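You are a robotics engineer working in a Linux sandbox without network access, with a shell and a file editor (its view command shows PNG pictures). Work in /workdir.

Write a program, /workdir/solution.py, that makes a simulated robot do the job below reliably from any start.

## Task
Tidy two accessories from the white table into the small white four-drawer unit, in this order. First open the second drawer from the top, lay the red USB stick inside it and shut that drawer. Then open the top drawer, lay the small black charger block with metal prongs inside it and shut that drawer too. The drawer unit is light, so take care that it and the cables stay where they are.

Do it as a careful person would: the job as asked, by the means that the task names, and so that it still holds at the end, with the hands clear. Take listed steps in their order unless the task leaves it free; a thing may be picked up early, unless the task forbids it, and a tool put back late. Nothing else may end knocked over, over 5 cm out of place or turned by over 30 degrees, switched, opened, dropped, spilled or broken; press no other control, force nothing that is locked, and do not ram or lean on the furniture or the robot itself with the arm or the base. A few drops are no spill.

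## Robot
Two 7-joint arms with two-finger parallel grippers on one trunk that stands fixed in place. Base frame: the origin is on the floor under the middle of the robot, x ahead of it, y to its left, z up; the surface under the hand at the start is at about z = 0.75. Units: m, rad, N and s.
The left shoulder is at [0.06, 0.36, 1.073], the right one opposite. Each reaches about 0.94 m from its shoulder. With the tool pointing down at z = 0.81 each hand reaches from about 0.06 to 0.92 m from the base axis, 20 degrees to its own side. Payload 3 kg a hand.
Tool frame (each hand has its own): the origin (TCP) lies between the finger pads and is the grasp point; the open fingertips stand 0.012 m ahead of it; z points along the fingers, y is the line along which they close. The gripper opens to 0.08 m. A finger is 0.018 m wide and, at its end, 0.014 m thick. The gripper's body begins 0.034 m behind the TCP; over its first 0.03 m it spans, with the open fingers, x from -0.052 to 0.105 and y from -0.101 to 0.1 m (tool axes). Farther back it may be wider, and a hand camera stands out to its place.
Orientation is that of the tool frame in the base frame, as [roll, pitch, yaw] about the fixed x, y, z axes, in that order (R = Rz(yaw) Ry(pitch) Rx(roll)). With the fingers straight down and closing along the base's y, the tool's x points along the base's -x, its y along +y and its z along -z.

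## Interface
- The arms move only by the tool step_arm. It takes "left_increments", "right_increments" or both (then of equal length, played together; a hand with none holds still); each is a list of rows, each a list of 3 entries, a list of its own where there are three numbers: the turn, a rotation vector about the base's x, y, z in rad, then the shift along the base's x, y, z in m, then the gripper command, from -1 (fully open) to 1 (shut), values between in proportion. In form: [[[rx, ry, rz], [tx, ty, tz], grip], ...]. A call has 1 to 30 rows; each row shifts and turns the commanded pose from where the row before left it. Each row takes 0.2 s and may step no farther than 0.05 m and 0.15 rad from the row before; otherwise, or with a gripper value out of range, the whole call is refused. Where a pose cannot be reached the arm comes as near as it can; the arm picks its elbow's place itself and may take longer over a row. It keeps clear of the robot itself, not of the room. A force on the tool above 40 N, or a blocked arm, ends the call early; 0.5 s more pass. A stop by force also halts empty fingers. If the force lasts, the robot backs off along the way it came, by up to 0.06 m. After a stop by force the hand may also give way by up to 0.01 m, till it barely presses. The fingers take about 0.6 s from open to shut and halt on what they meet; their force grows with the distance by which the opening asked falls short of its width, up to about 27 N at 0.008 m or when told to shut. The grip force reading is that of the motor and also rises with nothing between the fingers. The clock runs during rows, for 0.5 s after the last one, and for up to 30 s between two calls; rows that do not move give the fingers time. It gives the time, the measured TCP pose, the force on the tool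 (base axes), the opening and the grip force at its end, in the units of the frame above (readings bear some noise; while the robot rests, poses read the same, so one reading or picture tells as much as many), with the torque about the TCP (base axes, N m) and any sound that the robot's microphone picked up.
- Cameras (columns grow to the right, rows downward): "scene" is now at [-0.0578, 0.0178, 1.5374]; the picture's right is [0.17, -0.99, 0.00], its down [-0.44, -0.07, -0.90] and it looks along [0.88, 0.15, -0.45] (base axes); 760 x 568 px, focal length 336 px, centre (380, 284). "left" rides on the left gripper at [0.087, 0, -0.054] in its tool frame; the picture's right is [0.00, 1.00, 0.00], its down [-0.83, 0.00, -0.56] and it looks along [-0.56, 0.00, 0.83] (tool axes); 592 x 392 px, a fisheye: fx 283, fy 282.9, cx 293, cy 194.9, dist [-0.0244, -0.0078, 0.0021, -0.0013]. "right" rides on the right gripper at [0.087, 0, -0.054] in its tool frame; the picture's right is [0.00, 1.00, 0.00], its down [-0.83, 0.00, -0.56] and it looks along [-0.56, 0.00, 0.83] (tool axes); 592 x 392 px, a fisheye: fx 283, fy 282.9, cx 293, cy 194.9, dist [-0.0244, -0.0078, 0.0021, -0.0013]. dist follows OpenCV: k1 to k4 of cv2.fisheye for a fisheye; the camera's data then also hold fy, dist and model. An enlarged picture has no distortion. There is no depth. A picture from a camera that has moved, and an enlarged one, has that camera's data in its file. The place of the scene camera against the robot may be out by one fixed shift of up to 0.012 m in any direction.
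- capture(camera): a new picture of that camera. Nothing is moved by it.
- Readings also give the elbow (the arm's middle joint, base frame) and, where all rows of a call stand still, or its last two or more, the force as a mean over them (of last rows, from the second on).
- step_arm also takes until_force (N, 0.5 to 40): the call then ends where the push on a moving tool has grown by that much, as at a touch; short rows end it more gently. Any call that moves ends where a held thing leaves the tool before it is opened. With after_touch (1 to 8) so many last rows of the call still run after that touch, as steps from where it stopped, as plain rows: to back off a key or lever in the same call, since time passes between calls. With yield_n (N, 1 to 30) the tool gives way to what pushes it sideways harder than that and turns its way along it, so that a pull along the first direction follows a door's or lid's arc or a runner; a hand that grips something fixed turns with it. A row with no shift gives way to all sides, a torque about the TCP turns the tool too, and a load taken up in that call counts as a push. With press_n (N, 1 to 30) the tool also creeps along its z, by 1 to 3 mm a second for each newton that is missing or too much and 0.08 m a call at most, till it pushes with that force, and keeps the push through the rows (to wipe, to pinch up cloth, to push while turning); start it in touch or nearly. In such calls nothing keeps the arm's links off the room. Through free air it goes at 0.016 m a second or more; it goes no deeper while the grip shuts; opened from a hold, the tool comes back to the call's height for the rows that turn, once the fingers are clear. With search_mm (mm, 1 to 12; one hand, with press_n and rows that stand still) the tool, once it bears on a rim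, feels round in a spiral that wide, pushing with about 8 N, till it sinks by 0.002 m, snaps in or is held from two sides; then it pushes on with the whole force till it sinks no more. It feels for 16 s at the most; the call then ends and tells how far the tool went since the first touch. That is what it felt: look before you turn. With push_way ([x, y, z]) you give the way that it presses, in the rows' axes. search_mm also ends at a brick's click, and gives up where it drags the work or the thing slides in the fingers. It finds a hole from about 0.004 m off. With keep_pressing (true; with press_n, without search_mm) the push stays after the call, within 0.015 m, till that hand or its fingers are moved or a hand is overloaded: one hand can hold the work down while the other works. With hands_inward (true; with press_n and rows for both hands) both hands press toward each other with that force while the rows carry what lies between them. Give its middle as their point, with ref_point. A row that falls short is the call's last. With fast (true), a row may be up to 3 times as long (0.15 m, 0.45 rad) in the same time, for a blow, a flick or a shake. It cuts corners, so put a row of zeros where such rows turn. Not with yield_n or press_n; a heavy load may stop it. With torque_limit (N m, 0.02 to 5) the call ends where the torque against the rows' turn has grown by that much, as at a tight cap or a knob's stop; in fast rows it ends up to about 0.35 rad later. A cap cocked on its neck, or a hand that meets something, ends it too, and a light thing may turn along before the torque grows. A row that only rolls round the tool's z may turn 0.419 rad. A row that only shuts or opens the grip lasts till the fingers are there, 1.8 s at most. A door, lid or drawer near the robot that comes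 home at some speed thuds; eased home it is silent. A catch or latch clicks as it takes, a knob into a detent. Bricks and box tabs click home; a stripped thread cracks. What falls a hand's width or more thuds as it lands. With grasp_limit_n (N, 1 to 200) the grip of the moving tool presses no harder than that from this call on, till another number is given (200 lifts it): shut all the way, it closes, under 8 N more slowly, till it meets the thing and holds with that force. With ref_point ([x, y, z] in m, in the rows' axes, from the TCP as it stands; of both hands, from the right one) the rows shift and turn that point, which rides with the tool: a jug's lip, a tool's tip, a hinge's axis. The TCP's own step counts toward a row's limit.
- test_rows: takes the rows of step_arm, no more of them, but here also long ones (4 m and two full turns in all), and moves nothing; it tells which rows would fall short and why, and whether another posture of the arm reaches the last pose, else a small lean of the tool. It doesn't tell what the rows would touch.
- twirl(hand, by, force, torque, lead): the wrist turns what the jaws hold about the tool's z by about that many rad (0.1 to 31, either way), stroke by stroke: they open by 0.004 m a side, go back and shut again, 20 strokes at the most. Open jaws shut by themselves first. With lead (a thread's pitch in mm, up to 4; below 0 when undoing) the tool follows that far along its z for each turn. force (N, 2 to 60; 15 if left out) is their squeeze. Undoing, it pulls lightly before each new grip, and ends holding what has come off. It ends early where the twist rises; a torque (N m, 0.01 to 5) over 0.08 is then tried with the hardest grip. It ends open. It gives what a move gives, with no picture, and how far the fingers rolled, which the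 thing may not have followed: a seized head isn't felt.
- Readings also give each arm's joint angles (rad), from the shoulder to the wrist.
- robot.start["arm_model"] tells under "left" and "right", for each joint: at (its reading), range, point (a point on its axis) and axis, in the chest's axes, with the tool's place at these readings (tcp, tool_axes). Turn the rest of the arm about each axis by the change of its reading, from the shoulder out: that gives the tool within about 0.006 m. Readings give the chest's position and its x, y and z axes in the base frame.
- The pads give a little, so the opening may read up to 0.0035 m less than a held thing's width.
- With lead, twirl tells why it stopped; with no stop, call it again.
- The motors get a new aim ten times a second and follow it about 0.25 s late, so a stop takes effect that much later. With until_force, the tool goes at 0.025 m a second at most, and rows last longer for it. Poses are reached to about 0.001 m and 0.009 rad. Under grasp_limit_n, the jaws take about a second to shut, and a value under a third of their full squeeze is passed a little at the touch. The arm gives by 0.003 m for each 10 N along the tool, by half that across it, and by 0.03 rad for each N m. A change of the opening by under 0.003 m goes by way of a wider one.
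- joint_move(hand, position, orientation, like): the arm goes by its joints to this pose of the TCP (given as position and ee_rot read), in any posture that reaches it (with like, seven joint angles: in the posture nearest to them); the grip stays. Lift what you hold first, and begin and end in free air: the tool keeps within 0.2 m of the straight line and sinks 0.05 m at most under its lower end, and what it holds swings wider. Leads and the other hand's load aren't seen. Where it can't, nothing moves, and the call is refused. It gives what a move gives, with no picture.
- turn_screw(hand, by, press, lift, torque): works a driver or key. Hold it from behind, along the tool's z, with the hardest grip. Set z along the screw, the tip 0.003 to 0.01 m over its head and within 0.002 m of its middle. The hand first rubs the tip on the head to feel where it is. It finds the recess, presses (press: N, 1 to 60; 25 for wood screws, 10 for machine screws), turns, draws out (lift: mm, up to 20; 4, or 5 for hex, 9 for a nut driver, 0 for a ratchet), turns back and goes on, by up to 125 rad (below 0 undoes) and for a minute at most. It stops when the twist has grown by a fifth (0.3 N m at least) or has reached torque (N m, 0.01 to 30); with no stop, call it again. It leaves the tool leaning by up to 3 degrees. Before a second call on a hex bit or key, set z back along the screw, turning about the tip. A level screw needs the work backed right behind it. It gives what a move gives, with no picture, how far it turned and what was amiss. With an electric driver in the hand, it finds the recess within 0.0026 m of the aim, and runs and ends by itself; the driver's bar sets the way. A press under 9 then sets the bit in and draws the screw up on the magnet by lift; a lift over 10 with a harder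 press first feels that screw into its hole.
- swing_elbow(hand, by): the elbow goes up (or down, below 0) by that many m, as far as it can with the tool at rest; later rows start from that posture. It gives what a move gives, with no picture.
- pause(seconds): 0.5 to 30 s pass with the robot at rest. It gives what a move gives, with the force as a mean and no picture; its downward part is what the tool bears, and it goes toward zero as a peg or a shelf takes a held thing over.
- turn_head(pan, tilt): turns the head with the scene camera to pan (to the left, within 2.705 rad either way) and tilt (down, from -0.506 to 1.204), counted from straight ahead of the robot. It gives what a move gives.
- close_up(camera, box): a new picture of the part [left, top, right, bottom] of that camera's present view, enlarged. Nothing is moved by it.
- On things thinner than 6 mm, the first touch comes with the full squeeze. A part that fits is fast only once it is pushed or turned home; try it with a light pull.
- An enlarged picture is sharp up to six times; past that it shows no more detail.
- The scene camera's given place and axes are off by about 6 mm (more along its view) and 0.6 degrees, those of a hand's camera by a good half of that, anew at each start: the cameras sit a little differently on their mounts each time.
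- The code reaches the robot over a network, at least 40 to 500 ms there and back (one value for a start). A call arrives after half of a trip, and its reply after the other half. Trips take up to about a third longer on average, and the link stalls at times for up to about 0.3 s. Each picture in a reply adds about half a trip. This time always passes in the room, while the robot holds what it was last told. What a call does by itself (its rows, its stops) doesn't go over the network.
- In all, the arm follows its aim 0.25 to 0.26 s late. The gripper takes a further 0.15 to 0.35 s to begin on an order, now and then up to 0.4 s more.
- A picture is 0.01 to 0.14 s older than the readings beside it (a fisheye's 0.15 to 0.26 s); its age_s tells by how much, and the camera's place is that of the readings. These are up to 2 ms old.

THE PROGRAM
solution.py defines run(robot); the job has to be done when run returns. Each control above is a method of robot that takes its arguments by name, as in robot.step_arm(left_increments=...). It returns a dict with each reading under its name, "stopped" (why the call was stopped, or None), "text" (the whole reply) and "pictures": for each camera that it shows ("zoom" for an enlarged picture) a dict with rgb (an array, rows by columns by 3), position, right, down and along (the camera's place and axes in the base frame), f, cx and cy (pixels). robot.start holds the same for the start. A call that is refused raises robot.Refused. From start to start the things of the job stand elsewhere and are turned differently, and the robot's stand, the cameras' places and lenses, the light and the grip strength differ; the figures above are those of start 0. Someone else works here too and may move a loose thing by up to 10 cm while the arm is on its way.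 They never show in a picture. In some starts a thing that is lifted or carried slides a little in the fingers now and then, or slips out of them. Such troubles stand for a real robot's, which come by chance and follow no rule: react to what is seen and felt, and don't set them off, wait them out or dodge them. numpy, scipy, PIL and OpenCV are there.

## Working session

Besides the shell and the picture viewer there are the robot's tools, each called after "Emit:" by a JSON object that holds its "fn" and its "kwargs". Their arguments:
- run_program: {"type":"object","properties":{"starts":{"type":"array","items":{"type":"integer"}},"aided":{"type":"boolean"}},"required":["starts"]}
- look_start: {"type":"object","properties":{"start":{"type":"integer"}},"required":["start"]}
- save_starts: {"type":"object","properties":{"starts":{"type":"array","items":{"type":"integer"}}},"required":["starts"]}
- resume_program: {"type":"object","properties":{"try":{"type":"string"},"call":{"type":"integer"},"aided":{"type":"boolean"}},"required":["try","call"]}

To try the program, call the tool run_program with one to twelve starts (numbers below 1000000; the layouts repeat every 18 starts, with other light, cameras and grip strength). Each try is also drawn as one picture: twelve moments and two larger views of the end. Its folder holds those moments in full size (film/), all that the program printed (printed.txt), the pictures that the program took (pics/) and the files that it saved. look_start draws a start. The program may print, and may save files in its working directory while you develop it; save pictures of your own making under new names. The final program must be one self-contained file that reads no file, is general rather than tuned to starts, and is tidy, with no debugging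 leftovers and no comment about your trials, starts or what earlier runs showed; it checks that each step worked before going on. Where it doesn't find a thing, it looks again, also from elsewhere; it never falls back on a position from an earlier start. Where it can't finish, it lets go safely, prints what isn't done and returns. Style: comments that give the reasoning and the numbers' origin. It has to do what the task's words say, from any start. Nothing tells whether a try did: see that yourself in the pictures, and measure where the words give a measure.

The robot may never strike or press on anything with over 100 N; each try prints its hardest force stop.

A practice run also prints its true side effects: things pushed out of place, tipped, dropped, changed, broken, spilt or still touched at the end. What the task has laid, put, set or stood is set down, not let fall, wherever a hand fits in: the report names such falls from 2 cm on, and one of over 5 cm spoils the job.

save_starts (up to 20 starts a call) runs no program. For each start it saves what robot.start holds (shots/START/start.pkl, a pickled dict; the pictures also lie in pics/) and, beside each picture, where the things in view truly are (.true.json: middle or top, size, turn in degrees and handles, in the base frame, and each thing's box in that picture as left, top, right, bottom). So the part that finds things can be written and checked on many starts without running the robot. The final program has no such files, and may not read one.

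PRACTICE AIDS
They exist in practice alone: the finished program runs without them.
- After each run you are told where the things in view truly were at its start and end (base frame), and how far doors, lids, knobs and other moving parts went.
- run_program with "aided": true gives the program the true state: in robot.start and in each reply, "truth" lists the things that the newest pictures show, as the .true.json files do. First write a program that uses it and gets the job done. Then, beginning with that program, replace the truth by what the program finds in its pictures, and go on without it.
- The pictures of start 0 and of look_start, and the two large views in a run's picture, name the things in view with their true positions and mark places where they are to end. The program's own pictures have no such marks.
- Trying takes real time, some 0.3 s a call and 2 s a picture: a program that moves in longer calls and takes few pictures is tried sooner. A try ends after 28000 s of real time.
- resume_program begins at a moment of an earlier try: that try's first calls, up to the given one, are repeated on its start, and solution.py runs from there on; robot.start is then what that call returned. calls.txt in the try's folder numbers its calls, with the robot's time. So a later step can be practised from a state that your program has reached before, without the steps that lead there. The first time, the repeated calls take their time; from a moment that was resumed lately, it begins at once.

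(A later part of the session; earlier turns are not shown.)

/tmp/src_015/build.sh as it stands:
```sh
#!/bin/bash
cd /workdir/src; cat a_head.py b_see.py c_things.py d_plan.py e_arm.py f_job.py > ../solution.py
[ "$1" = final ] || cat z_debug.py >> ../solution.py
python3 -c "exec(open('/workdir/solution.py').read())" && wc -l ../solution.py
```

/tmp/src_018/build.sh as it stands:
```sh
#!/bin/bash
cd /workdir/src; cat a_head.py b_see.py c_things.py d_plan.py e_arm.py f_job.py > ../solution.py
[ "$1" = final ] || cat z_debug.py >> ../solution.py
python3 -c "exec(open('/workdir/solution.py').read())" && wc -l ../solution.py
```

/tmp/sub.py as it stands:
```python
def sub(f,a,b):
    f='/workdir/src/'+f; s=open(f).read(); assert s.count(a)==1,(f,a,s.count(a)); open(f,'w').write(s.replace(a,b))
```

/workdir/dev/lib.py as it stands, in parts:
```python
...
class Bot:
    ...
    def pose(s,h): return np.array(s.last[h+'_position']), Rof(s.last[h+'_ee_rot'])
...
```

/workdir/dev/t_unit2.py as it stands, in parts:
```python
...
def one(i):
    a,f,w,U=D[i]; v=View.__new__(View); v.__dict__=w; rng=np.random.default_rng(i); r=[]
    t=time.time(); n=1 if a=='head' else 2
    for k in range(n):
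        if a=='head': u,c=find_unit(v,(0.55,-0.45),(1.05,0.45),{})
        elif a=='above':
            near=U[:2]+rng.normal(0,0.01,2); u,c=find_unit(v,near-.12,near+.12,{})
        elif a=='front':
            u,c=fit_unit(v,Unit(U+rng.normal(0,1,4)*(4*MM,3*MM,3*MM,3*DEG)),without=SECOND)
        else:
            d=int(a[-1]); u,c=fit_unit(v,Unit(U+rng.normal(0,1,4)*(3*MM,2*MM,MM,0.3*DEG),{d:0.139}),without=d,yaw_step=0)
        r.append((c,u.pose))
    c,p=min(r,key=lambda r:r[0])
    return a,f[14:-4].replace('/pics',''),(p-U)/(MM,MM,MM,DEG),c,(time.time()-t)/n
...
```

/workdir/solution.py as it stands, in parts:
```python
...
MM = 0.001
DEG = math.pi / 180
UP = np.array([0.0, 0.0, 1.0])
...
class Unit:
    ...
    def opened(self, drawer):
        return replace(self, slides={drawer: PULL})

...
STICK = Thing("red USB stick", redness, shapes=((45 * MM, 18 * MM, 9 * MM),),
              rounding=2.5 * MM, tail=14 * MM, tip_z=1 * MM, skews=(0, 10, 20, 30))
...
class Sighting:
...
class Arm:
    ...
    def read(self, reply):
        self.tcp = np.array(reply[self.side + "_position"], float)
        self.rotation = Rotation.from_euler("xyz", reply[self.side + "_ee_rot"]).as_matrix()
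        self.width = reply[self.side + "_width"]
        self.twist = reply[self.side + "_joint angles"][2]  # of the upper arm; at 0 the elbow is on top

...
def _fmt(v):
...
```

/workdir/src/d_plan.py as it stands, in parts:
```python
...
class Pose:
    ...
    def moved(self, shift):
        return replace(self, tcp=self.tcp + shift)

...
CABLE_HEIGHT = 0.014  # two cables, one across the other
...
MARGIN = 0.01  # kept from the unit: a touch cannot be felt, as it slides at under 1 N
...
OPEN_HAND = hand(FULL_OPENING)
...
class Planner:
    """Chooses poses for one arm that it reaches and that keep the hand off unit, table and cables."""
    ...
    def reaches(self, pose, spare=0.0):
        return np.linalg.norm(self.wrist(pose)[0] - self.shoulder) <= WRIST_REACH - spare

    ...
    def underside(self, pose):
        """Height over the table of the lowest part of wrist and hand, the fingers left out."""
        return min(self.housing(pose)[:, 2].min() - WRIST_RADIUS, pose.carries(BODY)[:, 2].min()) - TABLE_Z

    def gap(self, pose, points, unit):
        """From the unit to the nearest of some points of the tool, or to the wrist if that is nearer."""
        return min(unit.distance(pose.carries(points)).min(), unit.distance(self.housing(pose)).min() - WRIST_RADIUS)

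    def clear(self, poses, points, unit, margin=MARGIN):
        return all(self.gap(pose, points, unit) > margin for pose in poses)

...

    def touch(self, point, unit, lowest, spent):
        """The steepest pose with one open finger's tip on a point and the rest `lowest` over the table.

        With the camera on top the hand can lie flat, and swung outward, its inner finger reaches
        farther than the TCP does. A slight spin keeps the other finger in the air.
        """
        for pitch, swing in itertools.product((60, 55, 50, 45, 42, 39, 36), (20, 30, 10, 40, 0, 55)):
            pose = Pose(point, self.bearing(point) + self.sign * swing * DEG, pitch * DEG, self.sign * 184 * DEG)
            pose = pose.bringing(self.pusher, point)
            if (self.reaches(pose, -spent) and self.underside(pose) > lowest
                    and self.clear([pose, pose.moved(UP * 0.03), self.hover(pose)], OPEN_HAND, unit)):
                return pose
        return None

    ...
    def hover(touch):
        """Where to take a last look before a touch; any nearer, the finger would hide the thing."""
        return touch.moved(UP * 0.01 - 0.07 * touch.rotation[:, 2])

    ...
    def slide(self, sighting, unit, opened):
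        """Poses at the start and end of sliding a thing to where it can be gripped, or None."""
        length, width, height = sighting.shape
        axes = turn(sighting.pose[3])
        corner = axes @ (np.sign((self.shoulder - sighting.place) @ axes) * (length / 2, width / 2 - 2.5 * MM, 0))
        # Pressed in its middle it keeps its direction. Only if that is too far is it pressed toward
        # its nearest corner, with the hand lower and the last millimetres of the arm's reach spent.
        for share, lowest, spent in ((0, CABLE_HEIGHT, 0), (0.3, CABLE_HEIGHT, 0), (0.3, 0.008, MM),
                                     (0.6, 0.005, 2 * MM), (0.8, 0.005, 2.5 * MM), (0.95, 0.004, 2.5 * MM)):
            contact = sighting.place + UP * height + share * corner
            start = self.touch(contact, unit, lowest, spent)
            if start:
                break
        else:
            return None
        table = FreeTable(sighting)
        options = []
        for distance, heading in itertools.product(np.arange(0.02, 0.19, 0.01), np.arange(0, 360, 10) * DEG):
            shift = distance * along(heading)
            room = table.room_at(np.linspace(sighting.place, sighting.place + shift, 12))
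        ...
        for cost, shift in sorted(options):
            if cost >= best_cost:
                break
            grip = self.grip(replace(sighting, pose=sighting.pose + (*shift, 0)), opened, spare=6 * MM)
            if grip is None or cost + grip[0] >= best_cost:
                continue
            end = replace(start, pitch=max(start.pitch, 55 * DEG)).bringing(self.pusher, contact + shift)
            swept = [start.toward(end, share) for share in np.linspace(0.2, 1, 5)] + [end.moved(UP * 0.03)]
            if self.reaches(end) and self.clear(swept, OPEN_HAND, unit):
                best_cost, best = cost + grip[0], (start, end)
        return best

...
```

```bash
cd /workdir; cat > /tmp/e4.py <<'EOF'
exec(open('/tmp/sub.py').read())
sub('d_plan.py', '''    def touch(self, point, unit, lowest, spent):
        """The steepest pose with one open finger's tip on a point and the rest `lowest` over the table.
''', '''    def touch(self, point, unit, margin, spent):
        """The steepest pose with one open finger's tip on a point and the rest clear of table and unit.
''')
sub('d_plan.py', '''            if (self.reaches(pose, -spent) and self.underside(pose) > lowest
                    and self.clear([pose, pose.moved(UP * 0.03), self.hover(pose)], OPEN_HAND, unit)):
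''', '''            if (self.reaches(pose, -spent) and self.underside(pose) > margin
                    and self.clear([pose, pose.moved(UP * 0.03)], OPEN_HAND, unit, margin)
                    and self.clear([self.hover(pose)], OPEN_HAND, unit)):
''')
sub('d_plan.py', '''        # its nearest corner, with the hand lower and the last millimetres of the arm's reach spent.
        for share, lowest, spent in ((0, CABLE_HEIGHT, 0), (0.3, CABLE_HEIGHT, 0), (0.3, 0.008, MM),
                                     (0.6, 0.005, 2 * MM), (0.8, 0.005, 2.5 * MM), (0.95, 0.004, 2.5 * MM)):
            contact = sighting.place + UP * height + share * corner
            start = self.touch(contact, unit, lowest, spent)
''', '''        # its nearest corner, with less margin and the last millimetres of the arm's reach spent.
        for share, margin, spent in ((0, CABLE_HEIGHT, 0), (0.3, CABLE_HEIGHT, 0), (0.3, 8 * MM, MM),
                                     (0.6, 5 * MM, 2 * MM), (0.8, 5 * MM, 2.5 * MM), (0.95, 3.5 * MM, 2.5 * MM)):
            contact = sighting.place + UP * height + share * corner
            start = self.touch(contact, unit, margin, spent)
''')
sub('d_plan.py', '''            if self.reaches(end) and self.clear(swept, OPEN_HAND, unit):
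''', '''            if self.reaches(end) and self.clear(swept, OPEN_HAND, unit, min(margin, MARGIN)):
''')
EOF
python3 /tmp/e4.py; src/build.sh
cat > /tmp/t.py <<'EOF'
exec(open('/workdir/solution.py').read())
class FreeTable:
    def __init__(s,x): pass
    def room_at(s,p): return np.full(len(p),0.1)
pl=Planner(-1)
for p,yaw,h in (((0.96,-0.14),-137,(0.88,-0.006)),((0.944,-0.138),30,(0.88,-0.006)),((0.939,-0.196),137,(0.88,-0.056)),((0.901,-0.208),137,(0.88,-0.056)),((0.91,-0.168),-131,(0.88,-0.006))):
  for op in (0,1):
    u=Unit(np.r_[h[0]-0.002,h[1],.75,0]); S=Sighting(STICK,np.r_[p,.75,yaw*DEG],STICK.shapes[0],1,None)
    if op: u=u.opened(1)
    w=pl.slide(S,u,u.opened(1)); print(p,op,w and (_fmt(w),round(pl.gap(w[0],OPEN_HAND,u),4),round(pl.underside(w[0]),4)))
EOF
python3 /tmp/t.py
sed -i 's/,without=d,yaw_step=0)/)/' dev/t_unit2.py; time python3 dev/t_unit2.py
```

```text
1349 ../solution.py
(0.96, -0.14) 0 ('(P[ 933 -197  776][  -7   39 -184],P[ 816 -242  776][  -7   55 -184])', np.float64(0.0047), np.float64(0.014))
(0.96, -0.14) 1 None
(0.944, -0.138) 0 ('(P[ 938 -188  776][  14   45 -184],P[ 837 -248  776][  14   55 -184])', np.float64(0.0088), np.float64(0.0213))
(0.944, -0.138) 1 ('(P[ 938 -188  776][  14   45 -184],P[ 837 -248  776][  14   55 -184])', np.float64(0.0088), np.float64(0.0213))
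(0.939, -0.196) 0 ('(P[ 941 -239  776][  11   42 -184],P[ 858 -289  776][  11   55 -184])', np.float64(0.0082), np.float64(0.0176))
(0.939, -0.196) 1 ('(P[ 941 -239  776][  11   42 -184],P[ 858 -289  776][  11   55 -184])', np.float64(0.0082), np.float64(0.0176))
(0.901, -0.208) 0 ('(P[ 898 -255  776][ -10   60 -184],P[ 844 -300  776][ -10   60 -184])', np.float64(0.0155), np.float64(0.0389))
(0.901, -0.208) 1 ('(P[ 898 -255  776][ -10   60 -184],P[ 844 -300  776][ -10   60 -184])', np.float64(0.0142), np.float64(0.0389))
(0.91, -0.168) 0 ('(P[ 909 -215  776][  -7   60 -184],P[ 840 -228  776][  -7   60 -184])', np.float64(0.0254), np.float64(0.0389))
(0.91, -0.168) 1 ('(P[ 909 -215  776][  -7   60 -184],P[ 840 -228  776][  -7   60 -184])', np.float64(0.0254), np.float64(0.0389))
head 46 err mean [ 5.   0.7  3.  -0.2] sd [10.4  6.3  7.2  0.6] max [23.6 18.  13.9  1.5] contrast [0.94, 0.94, 0.96, 0.96] 1.1 time 1.9
above 46 err mean [ 1.   0.7 -0.2 -0.3] sd [1.1 0.9 1.  0.3] max [2.4 1.8 3.6 0.7] contrast [0.59, 0.6, 0.61, 0.63] 0.79 time 1.5
    017_start1/009_left [ 3.4  0.  -3.6 -0.6] 0.6
    017_start5/009_left [ 1.1  1.  -3.8 -0.9] 0.81
front 44 err mean [ 1.2  0.5 -0.1 -0.2] sd [0.5 1.2 0.7 0.2] max [1.1 2.5 1.6 0.5] contrast [1.23, 1.23, 1.24, 1.25] 1.33 time 0.49
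open0 43 err mean [-1.   0.3 -0.1 -0.1] sd [1.1 1.6 0.7 0.6] max [2.6 3.8 1.7 1.6] contrast [1.07, 1.09, 1.1, 1.12] 1.28 time 0.41
    012_start14/133_left [ 0.1 -3.1 -0.7  0. ] 1.32
    012_start9/146_right [-0.9  3.6  1.1 -0.2] 1.34
    015_start35/155_right [-2.   1.1 -0.3  1.4] 1.17
    015_start43/151_right [ 0.7 -0.8  0.3  1.5] 1.27
    016_start55/132_right [-3.6  4.1  0.5 -0.7] 1.27
    017_start14/228_left [ 0.9 -2.7 -0.3  0.1] 1.35
    017_start9/170_right [0.5 3.6 0.8 0.5] 1.32
open1 43 err mean [-0.3  0.3 -0.1 -0.3] sd [0.8 1.2 0.8 0.5] max [1.9 2.6 1.7 1.3] contrast [1.01, 1.03, 1.04, 1.06] 1.18 time 0.45
real	2m55.969s
user	5m30.665s
sys	0m7.825s
```

Emit:
{"fn": "run_program", "kwargs": {"starts": [100,101,102,103,104,105,106,107,108,109,110,111], "aided": true}}

```text
start 100: the program ran to its end; ended at 368 s after 155 calls; force stops 0; side effects: none; picture: runs/022_start100/film.png
truly, at the start (base frame, m): second mini drawer middle [0.932, 0.043, 0.874], slid to 0.0 (shut 0.0, open 0.15); usb stick middle [0.939, -0.235, 0.754], turned 51.0 degrees; top mini drawer middle [0.932, 0.043, 0.927], slid to 0.0 (shut 0.0, open 0.15); plug charger middle [0.75, 0.17, 0.762], turned -90.0 degrees; thin white cable usb-c plug middle [0.527, 0.108, 0.753], turned 4.0 degrees; grey cable usb-a plug middle [0.566, 0.071, 0.754], turned -89.0 degrees; thin white cable middle [0.56, 0.057, 0.752]; beige cable usb-a plug middle [0.553, -0.212, 0.754], turned 132.0 degrees; ivory cable usb-c plug middle [0.631, 0.049, 0.753], turned 27.0 degrees; thin white cable usb-a plug middle [0.711, 0.075, 0.754], turned 177.0 degrees; beige cable usb-c plug middle [0.627, -0.197, 0.753], turned -104.0 degrees; beige cable middle [0.644, -0.284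, 0.753]; thick white cable usb-c plug middle [0.647, -0.17, 0.753], turned -42.0 degrees; grey cable middle [0.539, -0.071, 0.753]; ivory cable middle [0.601, -0.103, 0.752]
truly, at the end (base frame, m): second mini drawer middle [0.93, 0.043, 0.874], slid to 0.0 (shut 0.0, open 0.15); usb stick middle [0.903, 0.037, 0.869], turned 30.0 degrees; top mini drawer middle [0.93, 0.043, 0.927], slid to -0.0 (shut 0.0, open 0.15); plug charger middle [0.915, 0.034, 0.929], turned -25.0 degrees; drawer top [0.926, 0.043, 0.917], turned -90.0 degrees; thick white cable usb-a plug middle [0.669, -0.281, 0.754], turned -88.0 degrees; thick white cable middle [0.704, -0.266, 0.754]; beige cable middle [0.644, -0.284, 0.753]; ivory cable usb-a plug middle [0.689, -0.202, 0.754], turned -106.0 degrees; beige cable usb-c plug middle [0.627, -0.197, 0.753], turned -104.0 degrees; thick white cable usb-c plug middle [0.647, -0.17, 0.753], turned -42.0 degrees; beige cable usb-a plug middle [0.553, -0.212, 0.754], turned 132.0 degrees; mini drawer unit middle [0.949, 0.043, 0.864], turned -90.0 degrees
truly, parts that move: second mini drawer slides from 0 (shut) to 150 (open) mm: 0 at the start, 0 to 139.7 on the way, 0 at the end; top mini drawer slides from 0 (shut) to 150 (open) mm: 0 at the start, 0 to 137.1 on the way, -0 at the end; third mini drawer slides from 0 (shut) to 150 (open) mm: 0 at the start, 0 to 0 on the way, 0 at the end; bottom mini drawer slides from 0 (shut) to 150 (open) mm: 0 at the start, 0 to 0.1 on the way, 0 at the end
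The USB stick is in the second drawer, the charger in the top one, and both are shut.

start 101: the program ran to its end; ended at 348 s after 134 calls; force stops 0; side effects: none; picture: runs/022_start101/film.png
truly, at the start (base frame, m): second mini drawer middle [0.982, -0.007, 0.874], slid to 0.0 (shut 0.0, open 0.15); usb stick middle [0.947, -0.217, 0.754], turned -141.0 degrees; top mini drawer middle [0.982, -0.007, 0.927], slid to 0.0 (shut 0.0, open 0.15); plug charger middle [0.8, 0.12, 0.762], turned -90.0 degrees; drawer top [0.978, -0.007, 0.917], turned -90.0 degrees; beige cable usb-a plug middle [0.603, -0.262, 0.754], turned 132.0 degrees; grey cable middle [0.589, -0.121, 0.753]; beige cable usb-c plug middle [0.677, -0.247, 0.753], turned -104.0 degrees; ivory cable middle [0.651, -0.153, 0.752]; thick white cable usb-c plug middle [0.697, -0.22, 0.753], turned -42.0 degrees; beige cable middle [0.694, -0.334, 0.753]; thick white cable usb-a plug middle [0.719, -0.331, 0.754], turned -88.0 degrees; ivory cable usb-a plug middle [0.739, -0.252, 0.754], turned -106.0 degrees; thin white cable usb-c plug middle [0.577, 0.058, 0.753], turned 4.0 degrees; thick white cable middle [0.754, -0.316, 0.754]; grey cable usb-a plug middle [0.616, 0.021, 0.754], turned -89.0 degrees
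truly, at the end (base frame, m): second mini drawer middle [0.98, -0.008, 0.874], slid to 0.0 (shut 0.0, open 0.15); usb stick middle [0.939, -0.022, 0.869], turned -154.0 degrees; drawer top [0.976, -0.008, 0.865], turned -90.0 degrees; top mini drawer middle [0.98, -0.008, 0.927], slid to -0.0 (shut 0.0, open 0.15); plug charger middle [0.96, -0.009, 0.929], turned -24.0 degrees; drawer top [0.976, -0.008, 0.917], turned -90.0 degrees; beige cable middle [0.694, -0.334, 0.753]; thick white cable usb-a plug middle [0.719, -0.331, 0.754], turned -88.0 degrees; thick white cable middle [0.754, -0.316, 0.754]; ivory cable usb-a plug middle [0.739, -0.252, 0.754], turned -106.0 degrees; beige cable usb-c plug middle [0.677, -0.247, 0.753], turned -104.0 degrees; beige cable usb-a plug middle [0.603, -0.262, 0.754], turned 132.0 degrees; thick white cable usb-c plug middle [0.697, -0.22, 0.753], turned -42.0 degrees; ivory cable middle [0.651, -0.153, 0.752]; grey cable middle [0.589, -0.121, 0.753]
truly, parts that move: second mini drawer slides from 0 (shut) to 150 (open) mm: 0 at the start, 0 to 139.4 on the way, 0 at the end; top mini drawer slides from 0 (shut) to 150 (open) mm: 0 at the start, 0 to 140.3 on the way, -0 at the end; third mini drawer slides from 0 (shut) to 150 (open) mm: 0 at the start, 0 to 0 on the way, 0 at the end; bottom mini drawer slides from 0 (shut) to 150 (open) mm: 0 at the start, 0 to 0.2 on the way, 0 at the end
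The USB stick is in the second drawer, the charger in the top one, and both are shut.

start 102: the program ran to its end; ended at 280 s after 121 calls; force stops 0; side effects: none; picture: runs/022_start102/film.png
truly, at the start (base frame, m): second mini drawer middle [0.982, 0.093, 0.874], slid to 0.0 (shut 0.0, open 0.15); usb stick middle [0.891, -0.248, 0.754], turned -121.0 degrees; top mini drawer middle [0.982, 0.093, 0.927], slid to 0.0 (shut 0.0, open 0.15); plug charger middle [0.8, 0.22, 0.762], turned -90.0 degrees; beige cable middle [0.694, -0.234, 0.753]; beige cable usb-a plug middle [0.603, -0.162, 0.754], turned 132.0 degrees; thick white cable usb-a plug middle [0.719, -0.231, 0.754], turned -88.0 degrees; beige cable usb-c plug middle [0.677, -0.147, 0.753], turned -104.0 degrees; thick white cable middle [0.754, -0.216, 0.754]; thick white cable usb-c plug middle [0.697, -0.12, 0.753], turned -42.0 degrees; ivory cable usb-a plug middle [0.739, -0.152, 0.754], turned -106.0 degrees; ivory cable middle [0.651, -0.053, 0.752]; grey cable middle [0.589, -0.021, 0.753]; thin white cable usb-c plug middle [0.577, 0.158, 0.753], turned 4.0 degrees; grey cable usb-a plug middle [0.616, 0.121, 0.754], turned -89.0 degrees; thin white cable middle [0.61, 0.107, 0.752]
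truly, at the end (base frame, m): second mini drawer middle [0.98, 0.093, 0.874], slid to 0.0 (shut 0.0, open 0.15); usb stick middle [0.934, 0.082, 0.869], turned -168.0 degrees; top mini drawer middle [0.98, 0.093, 0.927], slid to 0.0003 (shut 0.0, open 0.15); plug charger middle [0.961, 0.088, 0.929], turned 0.0 degrees; beige cable middle [0.694, -0.234, 0.753]; thick white cable usb-a plug middle [0.719, -0.231, 0.754], turned -88.0 degrees; thick white cable middle [0.754, -0.216, 0.754]; ivory cable usb-a plug middle [0.739, -0.152, 0.754], turned -106.0 degrees; beige cable usb-c plug middle [0.677, -0.147, 0.753], turned -104.0 degrees; beige cable usb-a plug middle [0.603, -0.162, 0.754], turned 132.0 degrees; thick white cable usb-c plug middle [0.697, -0.12, 0.753], turned -42.0 degrees; thin white cable usb-c plug middle [0.577, 0.158, 0.753], turned 4.0 degrees; thin white cable usb-a plug middle [0.761, 0.125, 0.754], turned 177.0 degrees; grey cable usb-a plug middle [0.616, 0.121, 0.754], turned -89.0 degrees; ivory cable usb-c plug middle [0.681, 0.099, 0.753], turned 27.0 degrees; mini drawer unit middle [0.999, 0.093, 0.864], turned -90.0 degrees
truly, parts that move: second mini drawer slides from 0 (shut) to 150 (open) mm: 0 at the start, 0 to 138 on the way, 0 at the end; top mini drawer slides from 0 (shut) to 150 (open) mm: 0 at the start, 0 to 137.6 on the way, 0.3 at the end; third mini drawer slides from 0 (shut) to 150 (open) mm: 0 at the start, 0 to 0.1 on the way, 0.1 at the end; bottom mini drawer slides from 0 (shut) to 150 (open) mm: 0 at the start, 0 to 0.3 on the way, 0.3 at the end
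The USB stick is in the second drawer, the charger in the top one, and both are shut.

start 103: the program ran to its end; ended at 272 s after 121 calls; force stops 0; side effects: none; picture: runs/022_start103/film.png
truly, at the start (base frame, m): second mini drawer middle [0.982, -0.056, 0.874], slid to 0.0 (shut 0.0, open 0.15); usb stick middle [0.904, -0.479, 0.754], turned -147.0 degrees; top mini drawer middle [0.982, -0.056, 0.927], slid to 0.0 (shut 0.0, open 0.15); plug charger middle [0.8, 0.07, 0.762], turned -90.0 degrees; drawer top [0.978, -0.056, 0.917], turned -90.0 degrees; beige cable usb-a plug middle [0.603, -0.312, 0.754], turned 132.0 degrees; beige cable usb-c plug middle [0.677, -0.297, 0.753], turned -104.0 degrees; thick white cable usb-c plug middle [0.697, -0.27, 0.753], turned -42.0 degrees; ivory cable middle [0.652, -0.202, 0.752]; grey cable middle [0.589, -0.171, 0.753]; beige cable middle [0.694, -0.384, 0.753]; ivory cable usb-a plug middle [0.739, -0.302, 0.754], turned -106.0 degrees; thick white cable usb-a plug middle [0.719, -0.381, 0.754], turned -88.0 degrees
truly, at the end (base frame, m): second mini drawer middle [0.981, -0.057, 0.874], slid to 0.0 (shut 0.0, open 0.15); top mini drawer middle [0.981, -0.057, 0.927], slid to -0.0 (shut 0.0, open 0.15); plug charger middle [0.967, -0.058, 0.929], turned -11.0 degrees; drawer top [0.976, -0.057, 0.917], turned -90.0 degrees; thick white cable usb-a plug middle [0.719, -0.381, 0.754], turned -88.0 degrees; beige cable middle [0.694, -0.384, 0.753]; thick white cable middle [0.754, -0.366, 0.754]; ivory cable usb-a plug middle [0.739, -0.302, 0.754], turned -106.0 degrees; beige cable usb-c plug middle [0.677, -0.297, 0.753], turned -104.0 degrees; thick white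 cable usb-c plug middle [0.697, -0.27, 0.753], turned -42.0 degrees; beige cable usb-a plug middle [0.603, -0.312, 0.754], turned 132.0 degrees; ivory cable middle [0.652, -0.202, 0.752]; grey cable middle [0.589, -0.171, 0.753]; grey cable usb-c plug middle [0.727, -0.121, 0.753], turned 131.0 degrees
truly, parts that move: second mini drawer slides from 0 (shut) to 150 (open) mm: 0 at the start, 0 to 139.1 on the way, 0 at the end; top mini drawer slides from 0 (shut) to 150 (open) mm: 0 at the start, 0 to 139.2 on the way, -0 at the end; third mini drawer slides from 0 (shut) to 150 (open) mm: 0 at the start, 0 to 0 on the way, 0 at the end; bottom mini drawer slides from 0 (shut) to 150 (open) mm: 0 at the start, 0 to 0 on the way, 0 at the end; station power switch turns from -12 (shut) to 12 (open) degrees: -12 at the start, -12 to -12 on the way, -12 at the end
The USB stick is in the second drawer, the charger in the top one, and both are shut.

start 104: the program ran to its end; ended at 383 s after 134 calls; force stops 0; side effects: none; picture: runs/022_start104/film.png
truly, at the start (base frame, m): second mini drawer middle [0.932, 0.144, 0.874], slid to 0.0 (shut 0.0, open 0.15); usb stick middle [0.95, -0.213, 0.754], turned 118.0 degrees; top mini drawer middle [0.932, 0.144, 0.927], slid to 0.0 (shut 0.0, open 0.15); plug charger middle [0.75, 0.27, 0.762], turned -90.0 degrees; beige cable usb-c plug middle [0.627, -0.097, 0.753], turned -104.0 degrees; ivory cable usb-a plug middle [0.689, -0.102, 0.754], turned -106.0 degrees; thick white cable usb-c plug middle [0.647, -0.07, 0.753], turned -42.0 degrees; thick white cable usb-a plug middle [0.669, -0.181, 0.754], turned -88.0 degrees; beige cable middle [0.644, -0.184, 0.753]; thick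 white cable middle [0.704, -0.166, 0.754]; beige cable usb-a plug middle [0.553, -0.112, 0.754], turned 132.0 degrees; ivory cable middle [0.602, -0.002, 0.752]; grey cable middle [0.539, 0.029, 0.753]; grey cable usb-c plug middle [0.677, 0.079, 0.753], turned 131.0 degrees; thin white cable usb-c plug middle [0.527, 0.208, 0.753], turned 4.0 degrees; ivory cable usb-c plug middle [0.631, 0.149, 0.753], turned 27.0 degrees
truly, at the end (base frame, m): second mini drawer middle [0.929, 0.145, 0.874], slid to 0.0 (shut 0.0, open 0.15); usb stick middle [0.881, 0.135, 0.869], turned -173.0 degrees; top mini drawer middle [0.929, 0.145, 0.927], slid to -0.0 (shut 0.0, open 0.15); plug charger middle [0.912, 0.138, 0.929], turned -7.0 degrees; mini drawer unit middle [0.948, 0.145, 0.864], turned -91.0 degrees; thick white cable usb-a plug middle [0.669, -0.181, 0.754], turned -88.0 degrees; thin white cable usb-a plug middle [0.711, 0.175, 0.754], turned 177.0 degrees; beige cable middle [0.644, -0.184, 0.753]; thick white cable middle [0.704, -0.166, 0.754]; ivory cable usb-c plug middle [0.631, 0.149, 0.753], turned 27.0 degrees; grey cable usb-a plug middle [0.566, 0.171, 0.754], turned -88.0 degrees; thin white cable usb-c plug middle [0.527, 0.208, 0.753], turned 4.0 degrees; third mini drawer middle [0.929, 0.145, 0.822], slid to 0.0 (shut 0.0, open 0.15); thin white cable middle [0.56, 0.157, 0.752]; ivory cable usb-a plug middle [0.689, -0.102, 0.754], turned -106.0 degrees; black phone middle [0.694, -0.63, 0.754], turned 82.0 degrees
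truly, parts that move: second mini drawer slides from 0 (shut) to 150 (open) mm: 0 at the start, 0 to 137.7 on the way, 0 at the end; top mini drawer slides from 0 (shut) to 150 (open) mm: 0 at the start, 0 to 134.9 on the way, -0 at the end; third mini drawer slides from 0 (shut) to 150 (open) mm: 0 at the start, 0 to 0 on the way, 0 at the end; bottom mini drawer slides from 0 (shut) to 150 (open) mm: 0 at the start, 0 to 0 on the way, 0 at the end; station power switch turns from -12 (shut) to 12 (open) degrees: -12 at the start, -12 to -12 on the way, -12 at the end
The USB stick is in the second drawer, the charger in the top one, and both are shut.

start 105: the program ran to its end; ended at 354 s after 135 calls; force stops 0; side effects: none; picture: runs/022_start105/film.png
truly, at the start (base frame, m): second mini drawer middle [0.982, 0.093, 0.874], slid to 0.0 (shut 0.0, open 0.15); usb stick middle [0.949, -0.29, 0.754], turned -111.0 degrees; top mini drawer middle [0.982, 0.093, 0.927], slid to 0.0 (shut 0.0, open 0.15); plug charger middle [0.8, 0.22, 0.762], turned -90.0 degrees; beige cable usb-c plug middle [0.677, -0.147, 0.753], turned -104.0 degrees; beige cable usb-a plug middle [0.603, -0.162, 0.754], turned 132.0 degrees; beige cable middle [0.694, -0.234, 0.753]; thick white cable usb-c plug middle [0.697, -0.12, 0.753], turned -42.0 degrees; thick white cable usb-a plug middle [0.719, -0.231, 0.754], turned -88.0 degrees; ivory cable usb-a plug middle [0.739, -0.152, 0.754], turned -106.0 degrees; thick white cable middle [0.754, -0.216, 0.754]; ivory cable middle [0.651, -0.053, 0.752]; grey cable middle [0.589, -0.021, 0.753]; thin white cable usb-c plug middle [0.577, 0.158, 0.753], turned 4.0 degrees; grey cable usb-c plug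 middle [0.727, 0.029, 0.753], turned 131.0 degrees; grey cable usb-a plug middle [0.616, 0.121, 0.754], turned -89.0 degrees
truly, at the end (base frame, m): second mini drawer middle [0.98, 0.093, 0.874], slid to 0.0 (shut 0.0, open 0.15); usb stick middle [0.939, 0.081, 0.869], turned -168.0 degrees; top mini drawer middle [0.98, 0.093, 0.927], slid to -0.0 (shut 0.0, open 0.15); plug charger middle [0.96, 0.087, 0.929], turned 1.0 degrees; beige cable middle [0.694, -0.234, 0.753]; thick white cable usb-a plug middle [0.719, -0.231, 0.754], turned -88.0 degrees; thick white cable middle [0.754, -0.216, 0.754]; ivory cable usb-a plug middle [0.739, -0.152, 0.754], turned -106.0 degrees; beige cable usb-c plug middle [0.677, -0.147, 0.753], turned -104.0 degrees; beige cable usb-a plug middle [0.603, -0.162, 0.754], turned 132.0 degrees; thin white cable usb-c plug middle [0.577, 0.158, 0.753], turned 4.0 degrees; thick white cable usb-c plug middle [0.697, -0.12, 0.753], turned -42.0 degrees; thin white cable usb-a plug middle [0.761, 0.125, 0.754], turned 177.0 degrees; grey cable usb-a plug middle [0.616, 0.121, 0.754], turned -89.0 degrees; ivory cable usb-c plug middle [0.681, 0.099, 0.753], turned 27.0 degrees; thin white cable middle [0.61, 0.107, 0.752]
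truly, parts that move: second mini drawer slides from 0 (shut) to 150 (open) mm: 0 at the start, 0 to 139.7 on the way, 0 at the end; top mini drawer slides from 0 (shut) to 150 (open) mm: 0 at the start, 0 to 136.8 on the way, -0 at the end; third mini drawer slides from 0 (shut) to 150 (open) mm: 0 at the start, 0 to 0 on the way, 0 at the end; bottom mini drawer slides from 0 (shut) to 150 (open) mm: 0 at the start, 0 to 0.1 on the way, 0 at the end; station power switch turns from -12 (shut) to 12 (open) degrees: -12 at the start, -12 to -12 on the way, -12 at the end
The USB stick is in the second drawer, the charger in the top one, and both are shut.

start 106: the program ran to its end; ended at 369 s after 135 calls; force stops 0; side effects: none; picture: runs/022_start106/film.png
truly, at the start (base frame, m): second mini drawer middle [0.932, 0.143, 0.874], slid to 0.0 (shut 0.0, open 0.15); usb stick middle [0.942, -0.303, 0.754], turned 93.0 degrees; top mini drawer middle [0.932, 0.143, 0.927], slid to 0.0 (shut 0.0, open 0.15); plug charger middle [0.75, 0.27, 0.762], turned -90.0 degrees; beige cable middle [0.644, -0.184, 0.753]; thick white cable usb-a plug middle [0.669, -0.181, 0.754], turned -88.0 degrees; thick white cable middle [0.704, -0.166, 0.754]; beige cable usb-c plug middle [0.627, -0.097, 0.753], turned -104.0 degrees; ivory cable usb-a plug middle [0.689, -0.102, 0.754], turned -106.0 degrees; beige cable usb-a plug middle [0.553, -0.112, 0.754], turned 132.0 degrees; thick white cable usb-c plug middle [0.647, -0.07, 0.753], turned -42.0 degrees; ivory cable middle [0.602, -0.003, 0.752]; thin white cable usb-c plug middle [0.527, 0.208, 0.753], turned 4.0 degrees; grey cable usb-a plug middle [0.566, 0.171, 0.754], turned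 -89.0 degrees; grey cable middle [0.539, 0.029, 0.753]; thin white cable middle [0.56, 0.157, 0.752]
truly, at the end (base frame, m): second mini drawer middle [0.93, 0.143, 0.874], slid to 0.0 (shut 0.0, open 0.15); usb stick middle [0.89, 0.131, 0.869], turned -164.0 degrees; top mini drawer middle [0.929, 0.143, 0.927], slid to 0.0003 (shut 0.0, open 0.15); plug charger middle [0.911, 0.137, 0.929], turned -8.0 degrees; mini drawer unit middle [0.948, 0.143, 0.864], turned -90.0 degrees; thick white cable usb-a plug middle [0.669, -0.181, 0.754], turned -88.0 degrees; beige cable middle [0.644, -0.184, 0.753]; thin white cable usb-a plug middle [0.711, 0.175, 0.754], turned 177.0 degrees; thick white cable middle [0.704, -0.166, 0.754]; ivory cable usb-c plug middle [0.631, 0.149, 0.753], turned 27.0 degrees; grey cable usb-a plug middle [0.566, 0.171, 0.754], turned -89.0 degrees; thin white cable usb-c plug middle [0.527, 0.208, 0.753], turned 4.0 degrees; third mini drawer middle [0.93, 0.143, 0.822], slid to 0.0 (shut 0.0, open 0.15); thin white cable middle [0.56, 0.157, 0.752]; ivory cable usb-a plug middle [0.689, -0.102, 0.754], turned -106.0 degrees; black phone middle [0.694, -0.631, 0.754], turned 82.0 degrees
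truly, parts that move: second mini drawer slides from 0 (shut) to 150 (open) mm: 0 at the start, 0 to 139.1 on the way, 0 at the end; top mini drawer slides from 0 (shut) to 150 (open) mm: 0 at the start, 0 to 137.8 on the way, 0.3 at the end; third mini drawer slides from 0 (shut) to 150 (open) mm: 0 at the start, 0 to 0 on the way, 0 at the end; bottom mini drawer slides from 0 (shut) to 150 (open) mm: 0 at the start, 0 to 0 on the way, 0 at the end; station power switch turns from -12 (shut) to 12 (open) degrees: -12 at the start, -12 to -12 on the way, -12 at the end
The USB stick is in the second drawer, the charger in the top one, and both are shut.

start 107: the program ran to its end; ended at 381 s after 134 calls; force stops 0; side effects: none; picture: runs/022_start107/film.png
truly, at the start (base frame, m): second mini drawer middle [0.982, -0.007, 0.874], slid to 0.0 (shut 0.0, open 0.15); usb stick middle [0.896, -0.182, 0.754], turned -111.0 degrees; top mini drawer middle [0.982, -0.007, 0.927], slid to 0.0 (shut 0.0, open 0.15); plug charger middle [0.8, 0.12, 0.762], turned -90.0 degrees; beige cable usb-a plug middle [0.603, -0.262, 0.754], turned 132.0 degrees; beige cable middle [0.694, -0.334, 0.753]; beige cable usb-c plug middle [0.677, -0.247, 0.753], turned -104.0 degrees; thick white cable usb-a plug middle [0.719, -0.331, 0.754], turned -88.0 degrees; thick white cable usb-c plug middle [0.697, -0.22, 0.753], turned -42.0 degrees; ivory cable usb-a plug middle [0.739, -0.252, 0.754], turned -106.0 degrees; thick white cable middle [0.754, -0.316, 0.754]; ivory cable middle [0.651, -0.153, 0.752]; grey cable middle [0.589, -0.121, 0.753]
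truly, at the end (base frame, m): second mini drawer middle [0.979, -0.007, 0.874], slid to 0.0 (shut 0.0, open 0.15); usb stick middle [0.933, -0.025, 0.869], turned -175.0 degrees; drawer top [0.975, -0.007, 0.865], turned -90.0 degrees; top mini drawer middle [0.979, -0.007, 0.927], slid to -0.0 (shut 0.0, open 0.15); plug charger middle [0.971, -0.012, 0.929], turned -19.0 degrees; drawer top [0.975, -0.007, 0.917], turned -90.0 degrees; beige cable middle [0.694, -0.334, 0.753]; thick white cable usb-a plug middle [0.719, -0.331, 0.754], turned -88.0 degrees; thick white cable middle [0.754, -0.316, 0.754]; ivory cable usb-a plug middle [0.739, -0.252, 0.754], turned -106.0 degrees; beige cable usb-c plug middle [0.677, -0.247, 0.753], turned -104.0 degrees; beige cable usb-a plug middle [0.603, -0.262, 0.754], turned 132.0 degrees; thick white cable usb-c plug middle [0.697, -0.22, 0.753], turned -42.0 degrees; ivory cable middle [0.651, -0.153, 0.752]; grey cable middle [0.589, -0.121, 0.753]
truly, parts that move: second mini drawer slides from 0 (shut) to 150 (open) mm: 0 at the start, 0 to 137.7 on the way, 0 at the end; top mini drawer slides from 0 (shut) to 150 (open) mm: 0 at the start, 0 to 136 on the way, -0 at the end; third mini drawer slides from 0 (shut) to 150 (open) mm: 0 at the start, 0 to 0.3 on the way, 0.3 at the end; bottom mini drawer slides from 0 (shut) to 150 (open) mm: 0 at the start, 0 to 0.4 on the way, 0.3 at the end
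The USB stick is in the second drawer, the charger in the top one, and both are shut.

start 108: the program ran to its end; ended at 614 s after 232 calls; force stops 0; side effects: none; picture: runs/022_start108/film.png
truly, at the start (base frame, m): second mini drawer middle [0.982, -0.057, 0.874], slid to 0.0 (shut 0.0, open 0.15); usb stick middle [0.901, -0.208, 0.754], turned 137.0 degrees; top mini drawer middle [0.982, -0.057, 0.927], slid to 0.0 (shut 0.0, open 0.15); plug charger middle [0.8, 0.07, 0.762], turned -90.0 degrees; beige cable usb-a plug middle [0.603, -0.312, 0.754], turned 132.0 degrees; thin white cable usb-c plug middle [0.577, 0.008, 0.753], turned 4.0 degrees; grey cable middle [0.589, -0.171, 0.753]; grey cable usb-a plug middle [0.616, -0.029, 0.754], turned -89.0 degrees; ivory cable middle [0.651, -0.203, 0.752]; beige cable usb-c plug middle [0.677, -0.297, 0.753], turned -104.0 degrees; thin white cable middle [0.61, -0.043, 0.752]; thick white cable usb-c plug middle [0.697, -0.27, 0.753], turned -42.0 degrees
truly, at the end (base frame, m): second mini drawer middle [0.979, -0.057, 0.874], slid to 0.0 (shut 0.0, open 0.15); top mini drawer middle [0.979, -0.057, 0.927], slid to -0.0 (shut 0.0, open 0.15); plug charger middle [0.944, -0.054, 0.929], turned 170.0 degrees; drawer top [0.975, -0.057, 0.917], turned -90.0 degrees; thick white cable usb-a plug middle [0.719, -0.381, 0.754], turned -88.0 degrees; beige cable middle [0.694, -0.384, 0.753]; thick white cable middle [0.753, -0.366, 0.754]; ivory cable usb-a plug middle [0.739, -0.302, 0.754], turned -106.0 degrees; beige cable usb-c plug middle [0.677, -0.297, 0.753], turned -104.0 degrees; thick white cable usb-c plug middle [0.697, -0.27, 0.753], turned -42.0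 degrees; beige cable usb-a plug middle [0.603, -0.312, 0.754], turned 132.0 degrees; ivory cable middle [0.651, -0.203, 0.752]; grey cable middle [0.589, -0.171, 0.753]; grey cable usb-c plug middle [0.727, -0.121, 0.753], turned 131.0 degrees
truly, parts that move: second mini drawer slides from 0 (shut) to 150 (open) mm: 0 at the start, 0 to 139 on the way, 0 at the end; top mini drawer slides from 0 (shut) to 150 (open) mm: 0 at the start, 0 to 139.8 on the way, -0 at the end; third mini drawer slides from 0 (shut) to 150 (open) mm: 0 at the start, 0 to 0 on the way, 0 at the end; bottom mini drawer slides from 0 (shut) to 150 (open) mm: 0 at the start, 0 to 0.1 on the way, 0.1 at the end
The USB stick is in the second drawer, the charger in the top one, and both are shut.

start 109: the program ran to its end; ended at 358 s after 134 calls; force stops 0; side effects: none; picture: runs/022_start109/film.png
truly, at the start (base frame, m): second mini drawer middle [0.982, -0.007, 0.874], slid to 0.0 (shut 0.0, open 0.15); usb stick middle [0.887, -0.143, 0.754], turned -27.0 degrees; top mini drawer middle [0.982, -0.007, 0.927], slid to 0.0 (shut 0.0, open 0.15); plug charger middle [0.8, 0.12, 0.762], turned -90.0 degrees; beige cable usb-a plug middle [0.603, -0.262, 0.754], turned 132.0 degrees; grey cable middle [0.589, -0.121, 0.753]; ivory cable middle [0.651, -0.153, 0.752]; beige cable usb-c plug middle [0.677, -0.247, 0.753], turned -104.0 degrees; thick white cable usb-c plug middle [0.697, -0.22, 0.753], turned -42.0 degrees
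truly, at the end (base frame, m): second mini drawer middle [0.981, -0.007, 0.874], slid to 0.0 (shut 0.0, open 0.15); usb stick middle [0.951, -0.018, 0.869], turned 5.0 degrees; drawer top [0.977, -0.007, 0.865], turned -90.0 degrees; top mini drawer middle [0.981, -0.007, 0.927], slid to -0.0 (shut 0.0, open 0.15); plug charger middle [0.967, -0.011, 0.929], turned -26.0 degrees; drawer top [0.977, -0.007, 0.917], turned -90.0 degrees; beige cable middle [0.694, -0.334, 0.753]; thick white cable usb-a plug middle [0.719, -0.331, 0.754], turned -88.0 degrees; thick white cable middle [0.754, -0.316, 0.754]; ivory cable usb-a plug middle [0.739, -0.252, 0.754], turned -106.0 degrees; beige cable usb-c plug middle [0.677, -0.247, 0.753], turned -104.0 degrees; beige cable usb-a plug middle [0.603, -0.262, 0.754], turned 132.0 degrees; thick white cable usb-c plug middle [0.697, -0.22, 0.753], turned -42.0 degrees; ivory cable middle [0.651, -0.153, 0.752]; grey cable middle [0.589, -0.121, 0.753]
truly, parts that move: second mini drawer slides from 0 (shut) to 150 (open) mm: 0 at the start, 0 to 138.7 on the way, 0 at the end; top mini drawer slides from 0 (shut) to 150 (open) mm: 0 at the start, 0 to 138.9 on the way, -0 at the end; third mini drawer slides from 0 (shut) to 150 (open) mm: 0 at the start, 0 to 0 on the way, 0 at the end; bottom mini drawer slides from 0 (shut) to 150 (open) mm: 0 at the start, 0 to 0.2 on the way, 0.2 at the end
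The USB stick is in the second drawer, the charger in the top one, and both are shut.

start 110: the program ran to its end; ended at 358 s after 152 calls; force stops 0; side effects: none; picture: runs/022_start110/film.png
truly, at the start (base frame, m): second mini drawer middle [0.932, 0.043, 0.874], slid to 0.0 (shut 0.0, open 0.15); usb stick middle [0.954, -0.257, 0.754], turned 72.0 degrees; top mini drawer middle [0.932, 0.043, 0.927], slid to 0.0 (shut 0.0, open 0.15); plug charger middle [0.75, 0.17, 0.762], turned -90.0 degrees; beige cable usb-a plug middle [0.553, -0.212, 0.754], turned 132.0 degrees; grey cable middle [0.539, -0.071, 0.753]; ivory cable middle [0.601, -0.103, 0.752]; beige cable usb-c plug middle [0.627, -0.197, 0.753], turned -104.0 degrees; thick white cable usb-c plug middle [0.647, -0.17, 0.753], turned -42.0 degrees; ivory cable usb-a plug middle [0.689, -0.202, 0.754], turned -106.0 degrees
truly, at the end (base frame, m): second mini drawer middle [0.929, 0.044, 0.874], slid to 0.0008 (shut 0.0, open 0.15); usb stick middle [0.9, 0.028, 0.869], turned 1.0 degrees; drawer top [0.925, 0.044, 0.865], turned -90.0 degrees; top mini drawer middle [0.93, 0.044, 0.927], slid to -0.0 (shut 0.0, open 0.15); plug charger middle [0.915, 0.035, 0.929], turned -25.0 degrees; drawer top [0.925, 0.044, 0.917], turned -90.0 degrees; thick white cable usb-a plug middle [0.669, -0.281, 0.754], turned -88.0 degrees; thick white cable middle [0.704, -0.266, 0.754]; beige cable middle [0.644, -0.284, 0.753]; ivory cable usb-a plug middle [0.689, -0.202, 0.754], turned -106.0 degrees; beige cable usb-c plug middle [0.627, -0.197, 0.753], turned -104.0 degrees; thick white cable usb-c plug middle [0.647, -0.17, 0.753], turned -42.0 degrees; beige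 cable usb-a plug middle [0.553, -0.212, 0.754], turned 132.0 degrees; mini drawer unit middle [0.948, 0.044, 0.864], turned -90.0 degrees
truly, parts that move: second mini drawer slides from 0 (shut) to 150 (open) mm: 0 at the start, 0 to 138.2 on the way, 0.8 at the end; top mini drawer slides from 0 (shut) to 150 (open) mm: 0 at the start, 0 to 139 on the way, -0 at the end; third mini drawer slides from 0 (shut) to 150 (open) mm: 0 at the start, 0 to 0 on the way, 0 at the end; bottom mini drawer slides from 0 (shut) to 150 (open) mm: 0 at the start, 0 to 0 on the way, 0 at the end
The USB stick is in the second drawer, the charger in the top one, and both are shut.

start 111: the program ran to its end; ended at 295 s after 121 calls; force stops 0; side effects: none; picture: runs/022_start111/film.png
truly, at the start (base frame, m): second mini drawer middle [0.982, -0.007, 0.874], slid to 0.0 (shut 0.0, open 0.15); usb stick middle [0.898, -0.354, 0.754], turned 55.0 degrees; top mini drawer middle [0.982, -0.007, 0.927], slid to 0.0 (shut 0.0, open 0.15); plug charger middle [0.8, 0.12, 0.762], turned -90.0 degrees; beige cable usb-a plug middle [0.603, -0.262, 0.754], turned 132.0 degrees; grey cable middle [0.589, -0.121, 0.753]; beige cable usb-c plug middle [0.677, -0.247, 0.753], turned -104.0 degrees; ivory cable middle [0.651, -0.153, 0.752]; thick white cable usb-c plug middle [0.697, -0.22, 0.753], turned -42.0 degrees; beige cable middle [0.694, -0.334, 0.753]; ivory cable usb-a plug middle [0.739, -0.252, 0.754], turned -106.0 degrees; thick white cable usb-a plug middle [0.719, -0.331, 0.754], turned -88.0 degrees
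truly, at the end (base frame, m): second mini drawer middle [0.979, -0.006, 0.874], slid to 0.0 (shut 0.0, open 0.15); top mini drawer middle [0.979, -0.006, 0.927], slid to -0.0 (shut 0.0, open 0.15); plug charger middle [0.958, -0.006, 0.929], turned -28.0 degrees; drawer top [0.975, -0.006, 0.917], turned -90.0 degrees; beige cable middle [0.694, -0.334, 0.753]; thick white cable usb-a plug middle [0.719, -0.331, 0.754], turned -88.0 degrees; thick white cable middle [0.754, -0.316, 0.754]; ivory cable usb-a plug middle [0.739, -0.252, 0.754], turned -106.0 degrees; beige cable usb-c plug middle [0.677, -0.247, 0.753], turned -104.0 degrees; beige cable usb-a plug middle [0.603, -0.262, 0.754], turned 132.0 degrees; thick white cable usb-c plug middle [0.697, -0.22, 0.753], turned -42.0 degrees; ivory cable middle [0.651, -0.153, 0.752]; grey cable middle [0.589, -0.121, 0.753]
truly, parts that move: second mini drawer slides from 0 (shut) to 150 (open) mm: 0 at the start, 0 to 137.4 on the way, 0 at the end; top mini drawer slides from 0 (shut) to 150 (open) mm: 0 at the start, 0 to 137.9 on the way, -0 at the end; third mini drawer slides from 0 (shut) to 150 (open) mm: 0 at the start, 0 to 0 on the way, 0 at the end; bottom mini drawer slides from 0 (shut) to 150 (open) mm: 0 at the start, 0 to 0.2 on the way, 0.2 at the end
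The USB stick is in the second drawer, the charger in the top one, and both are shut.
```

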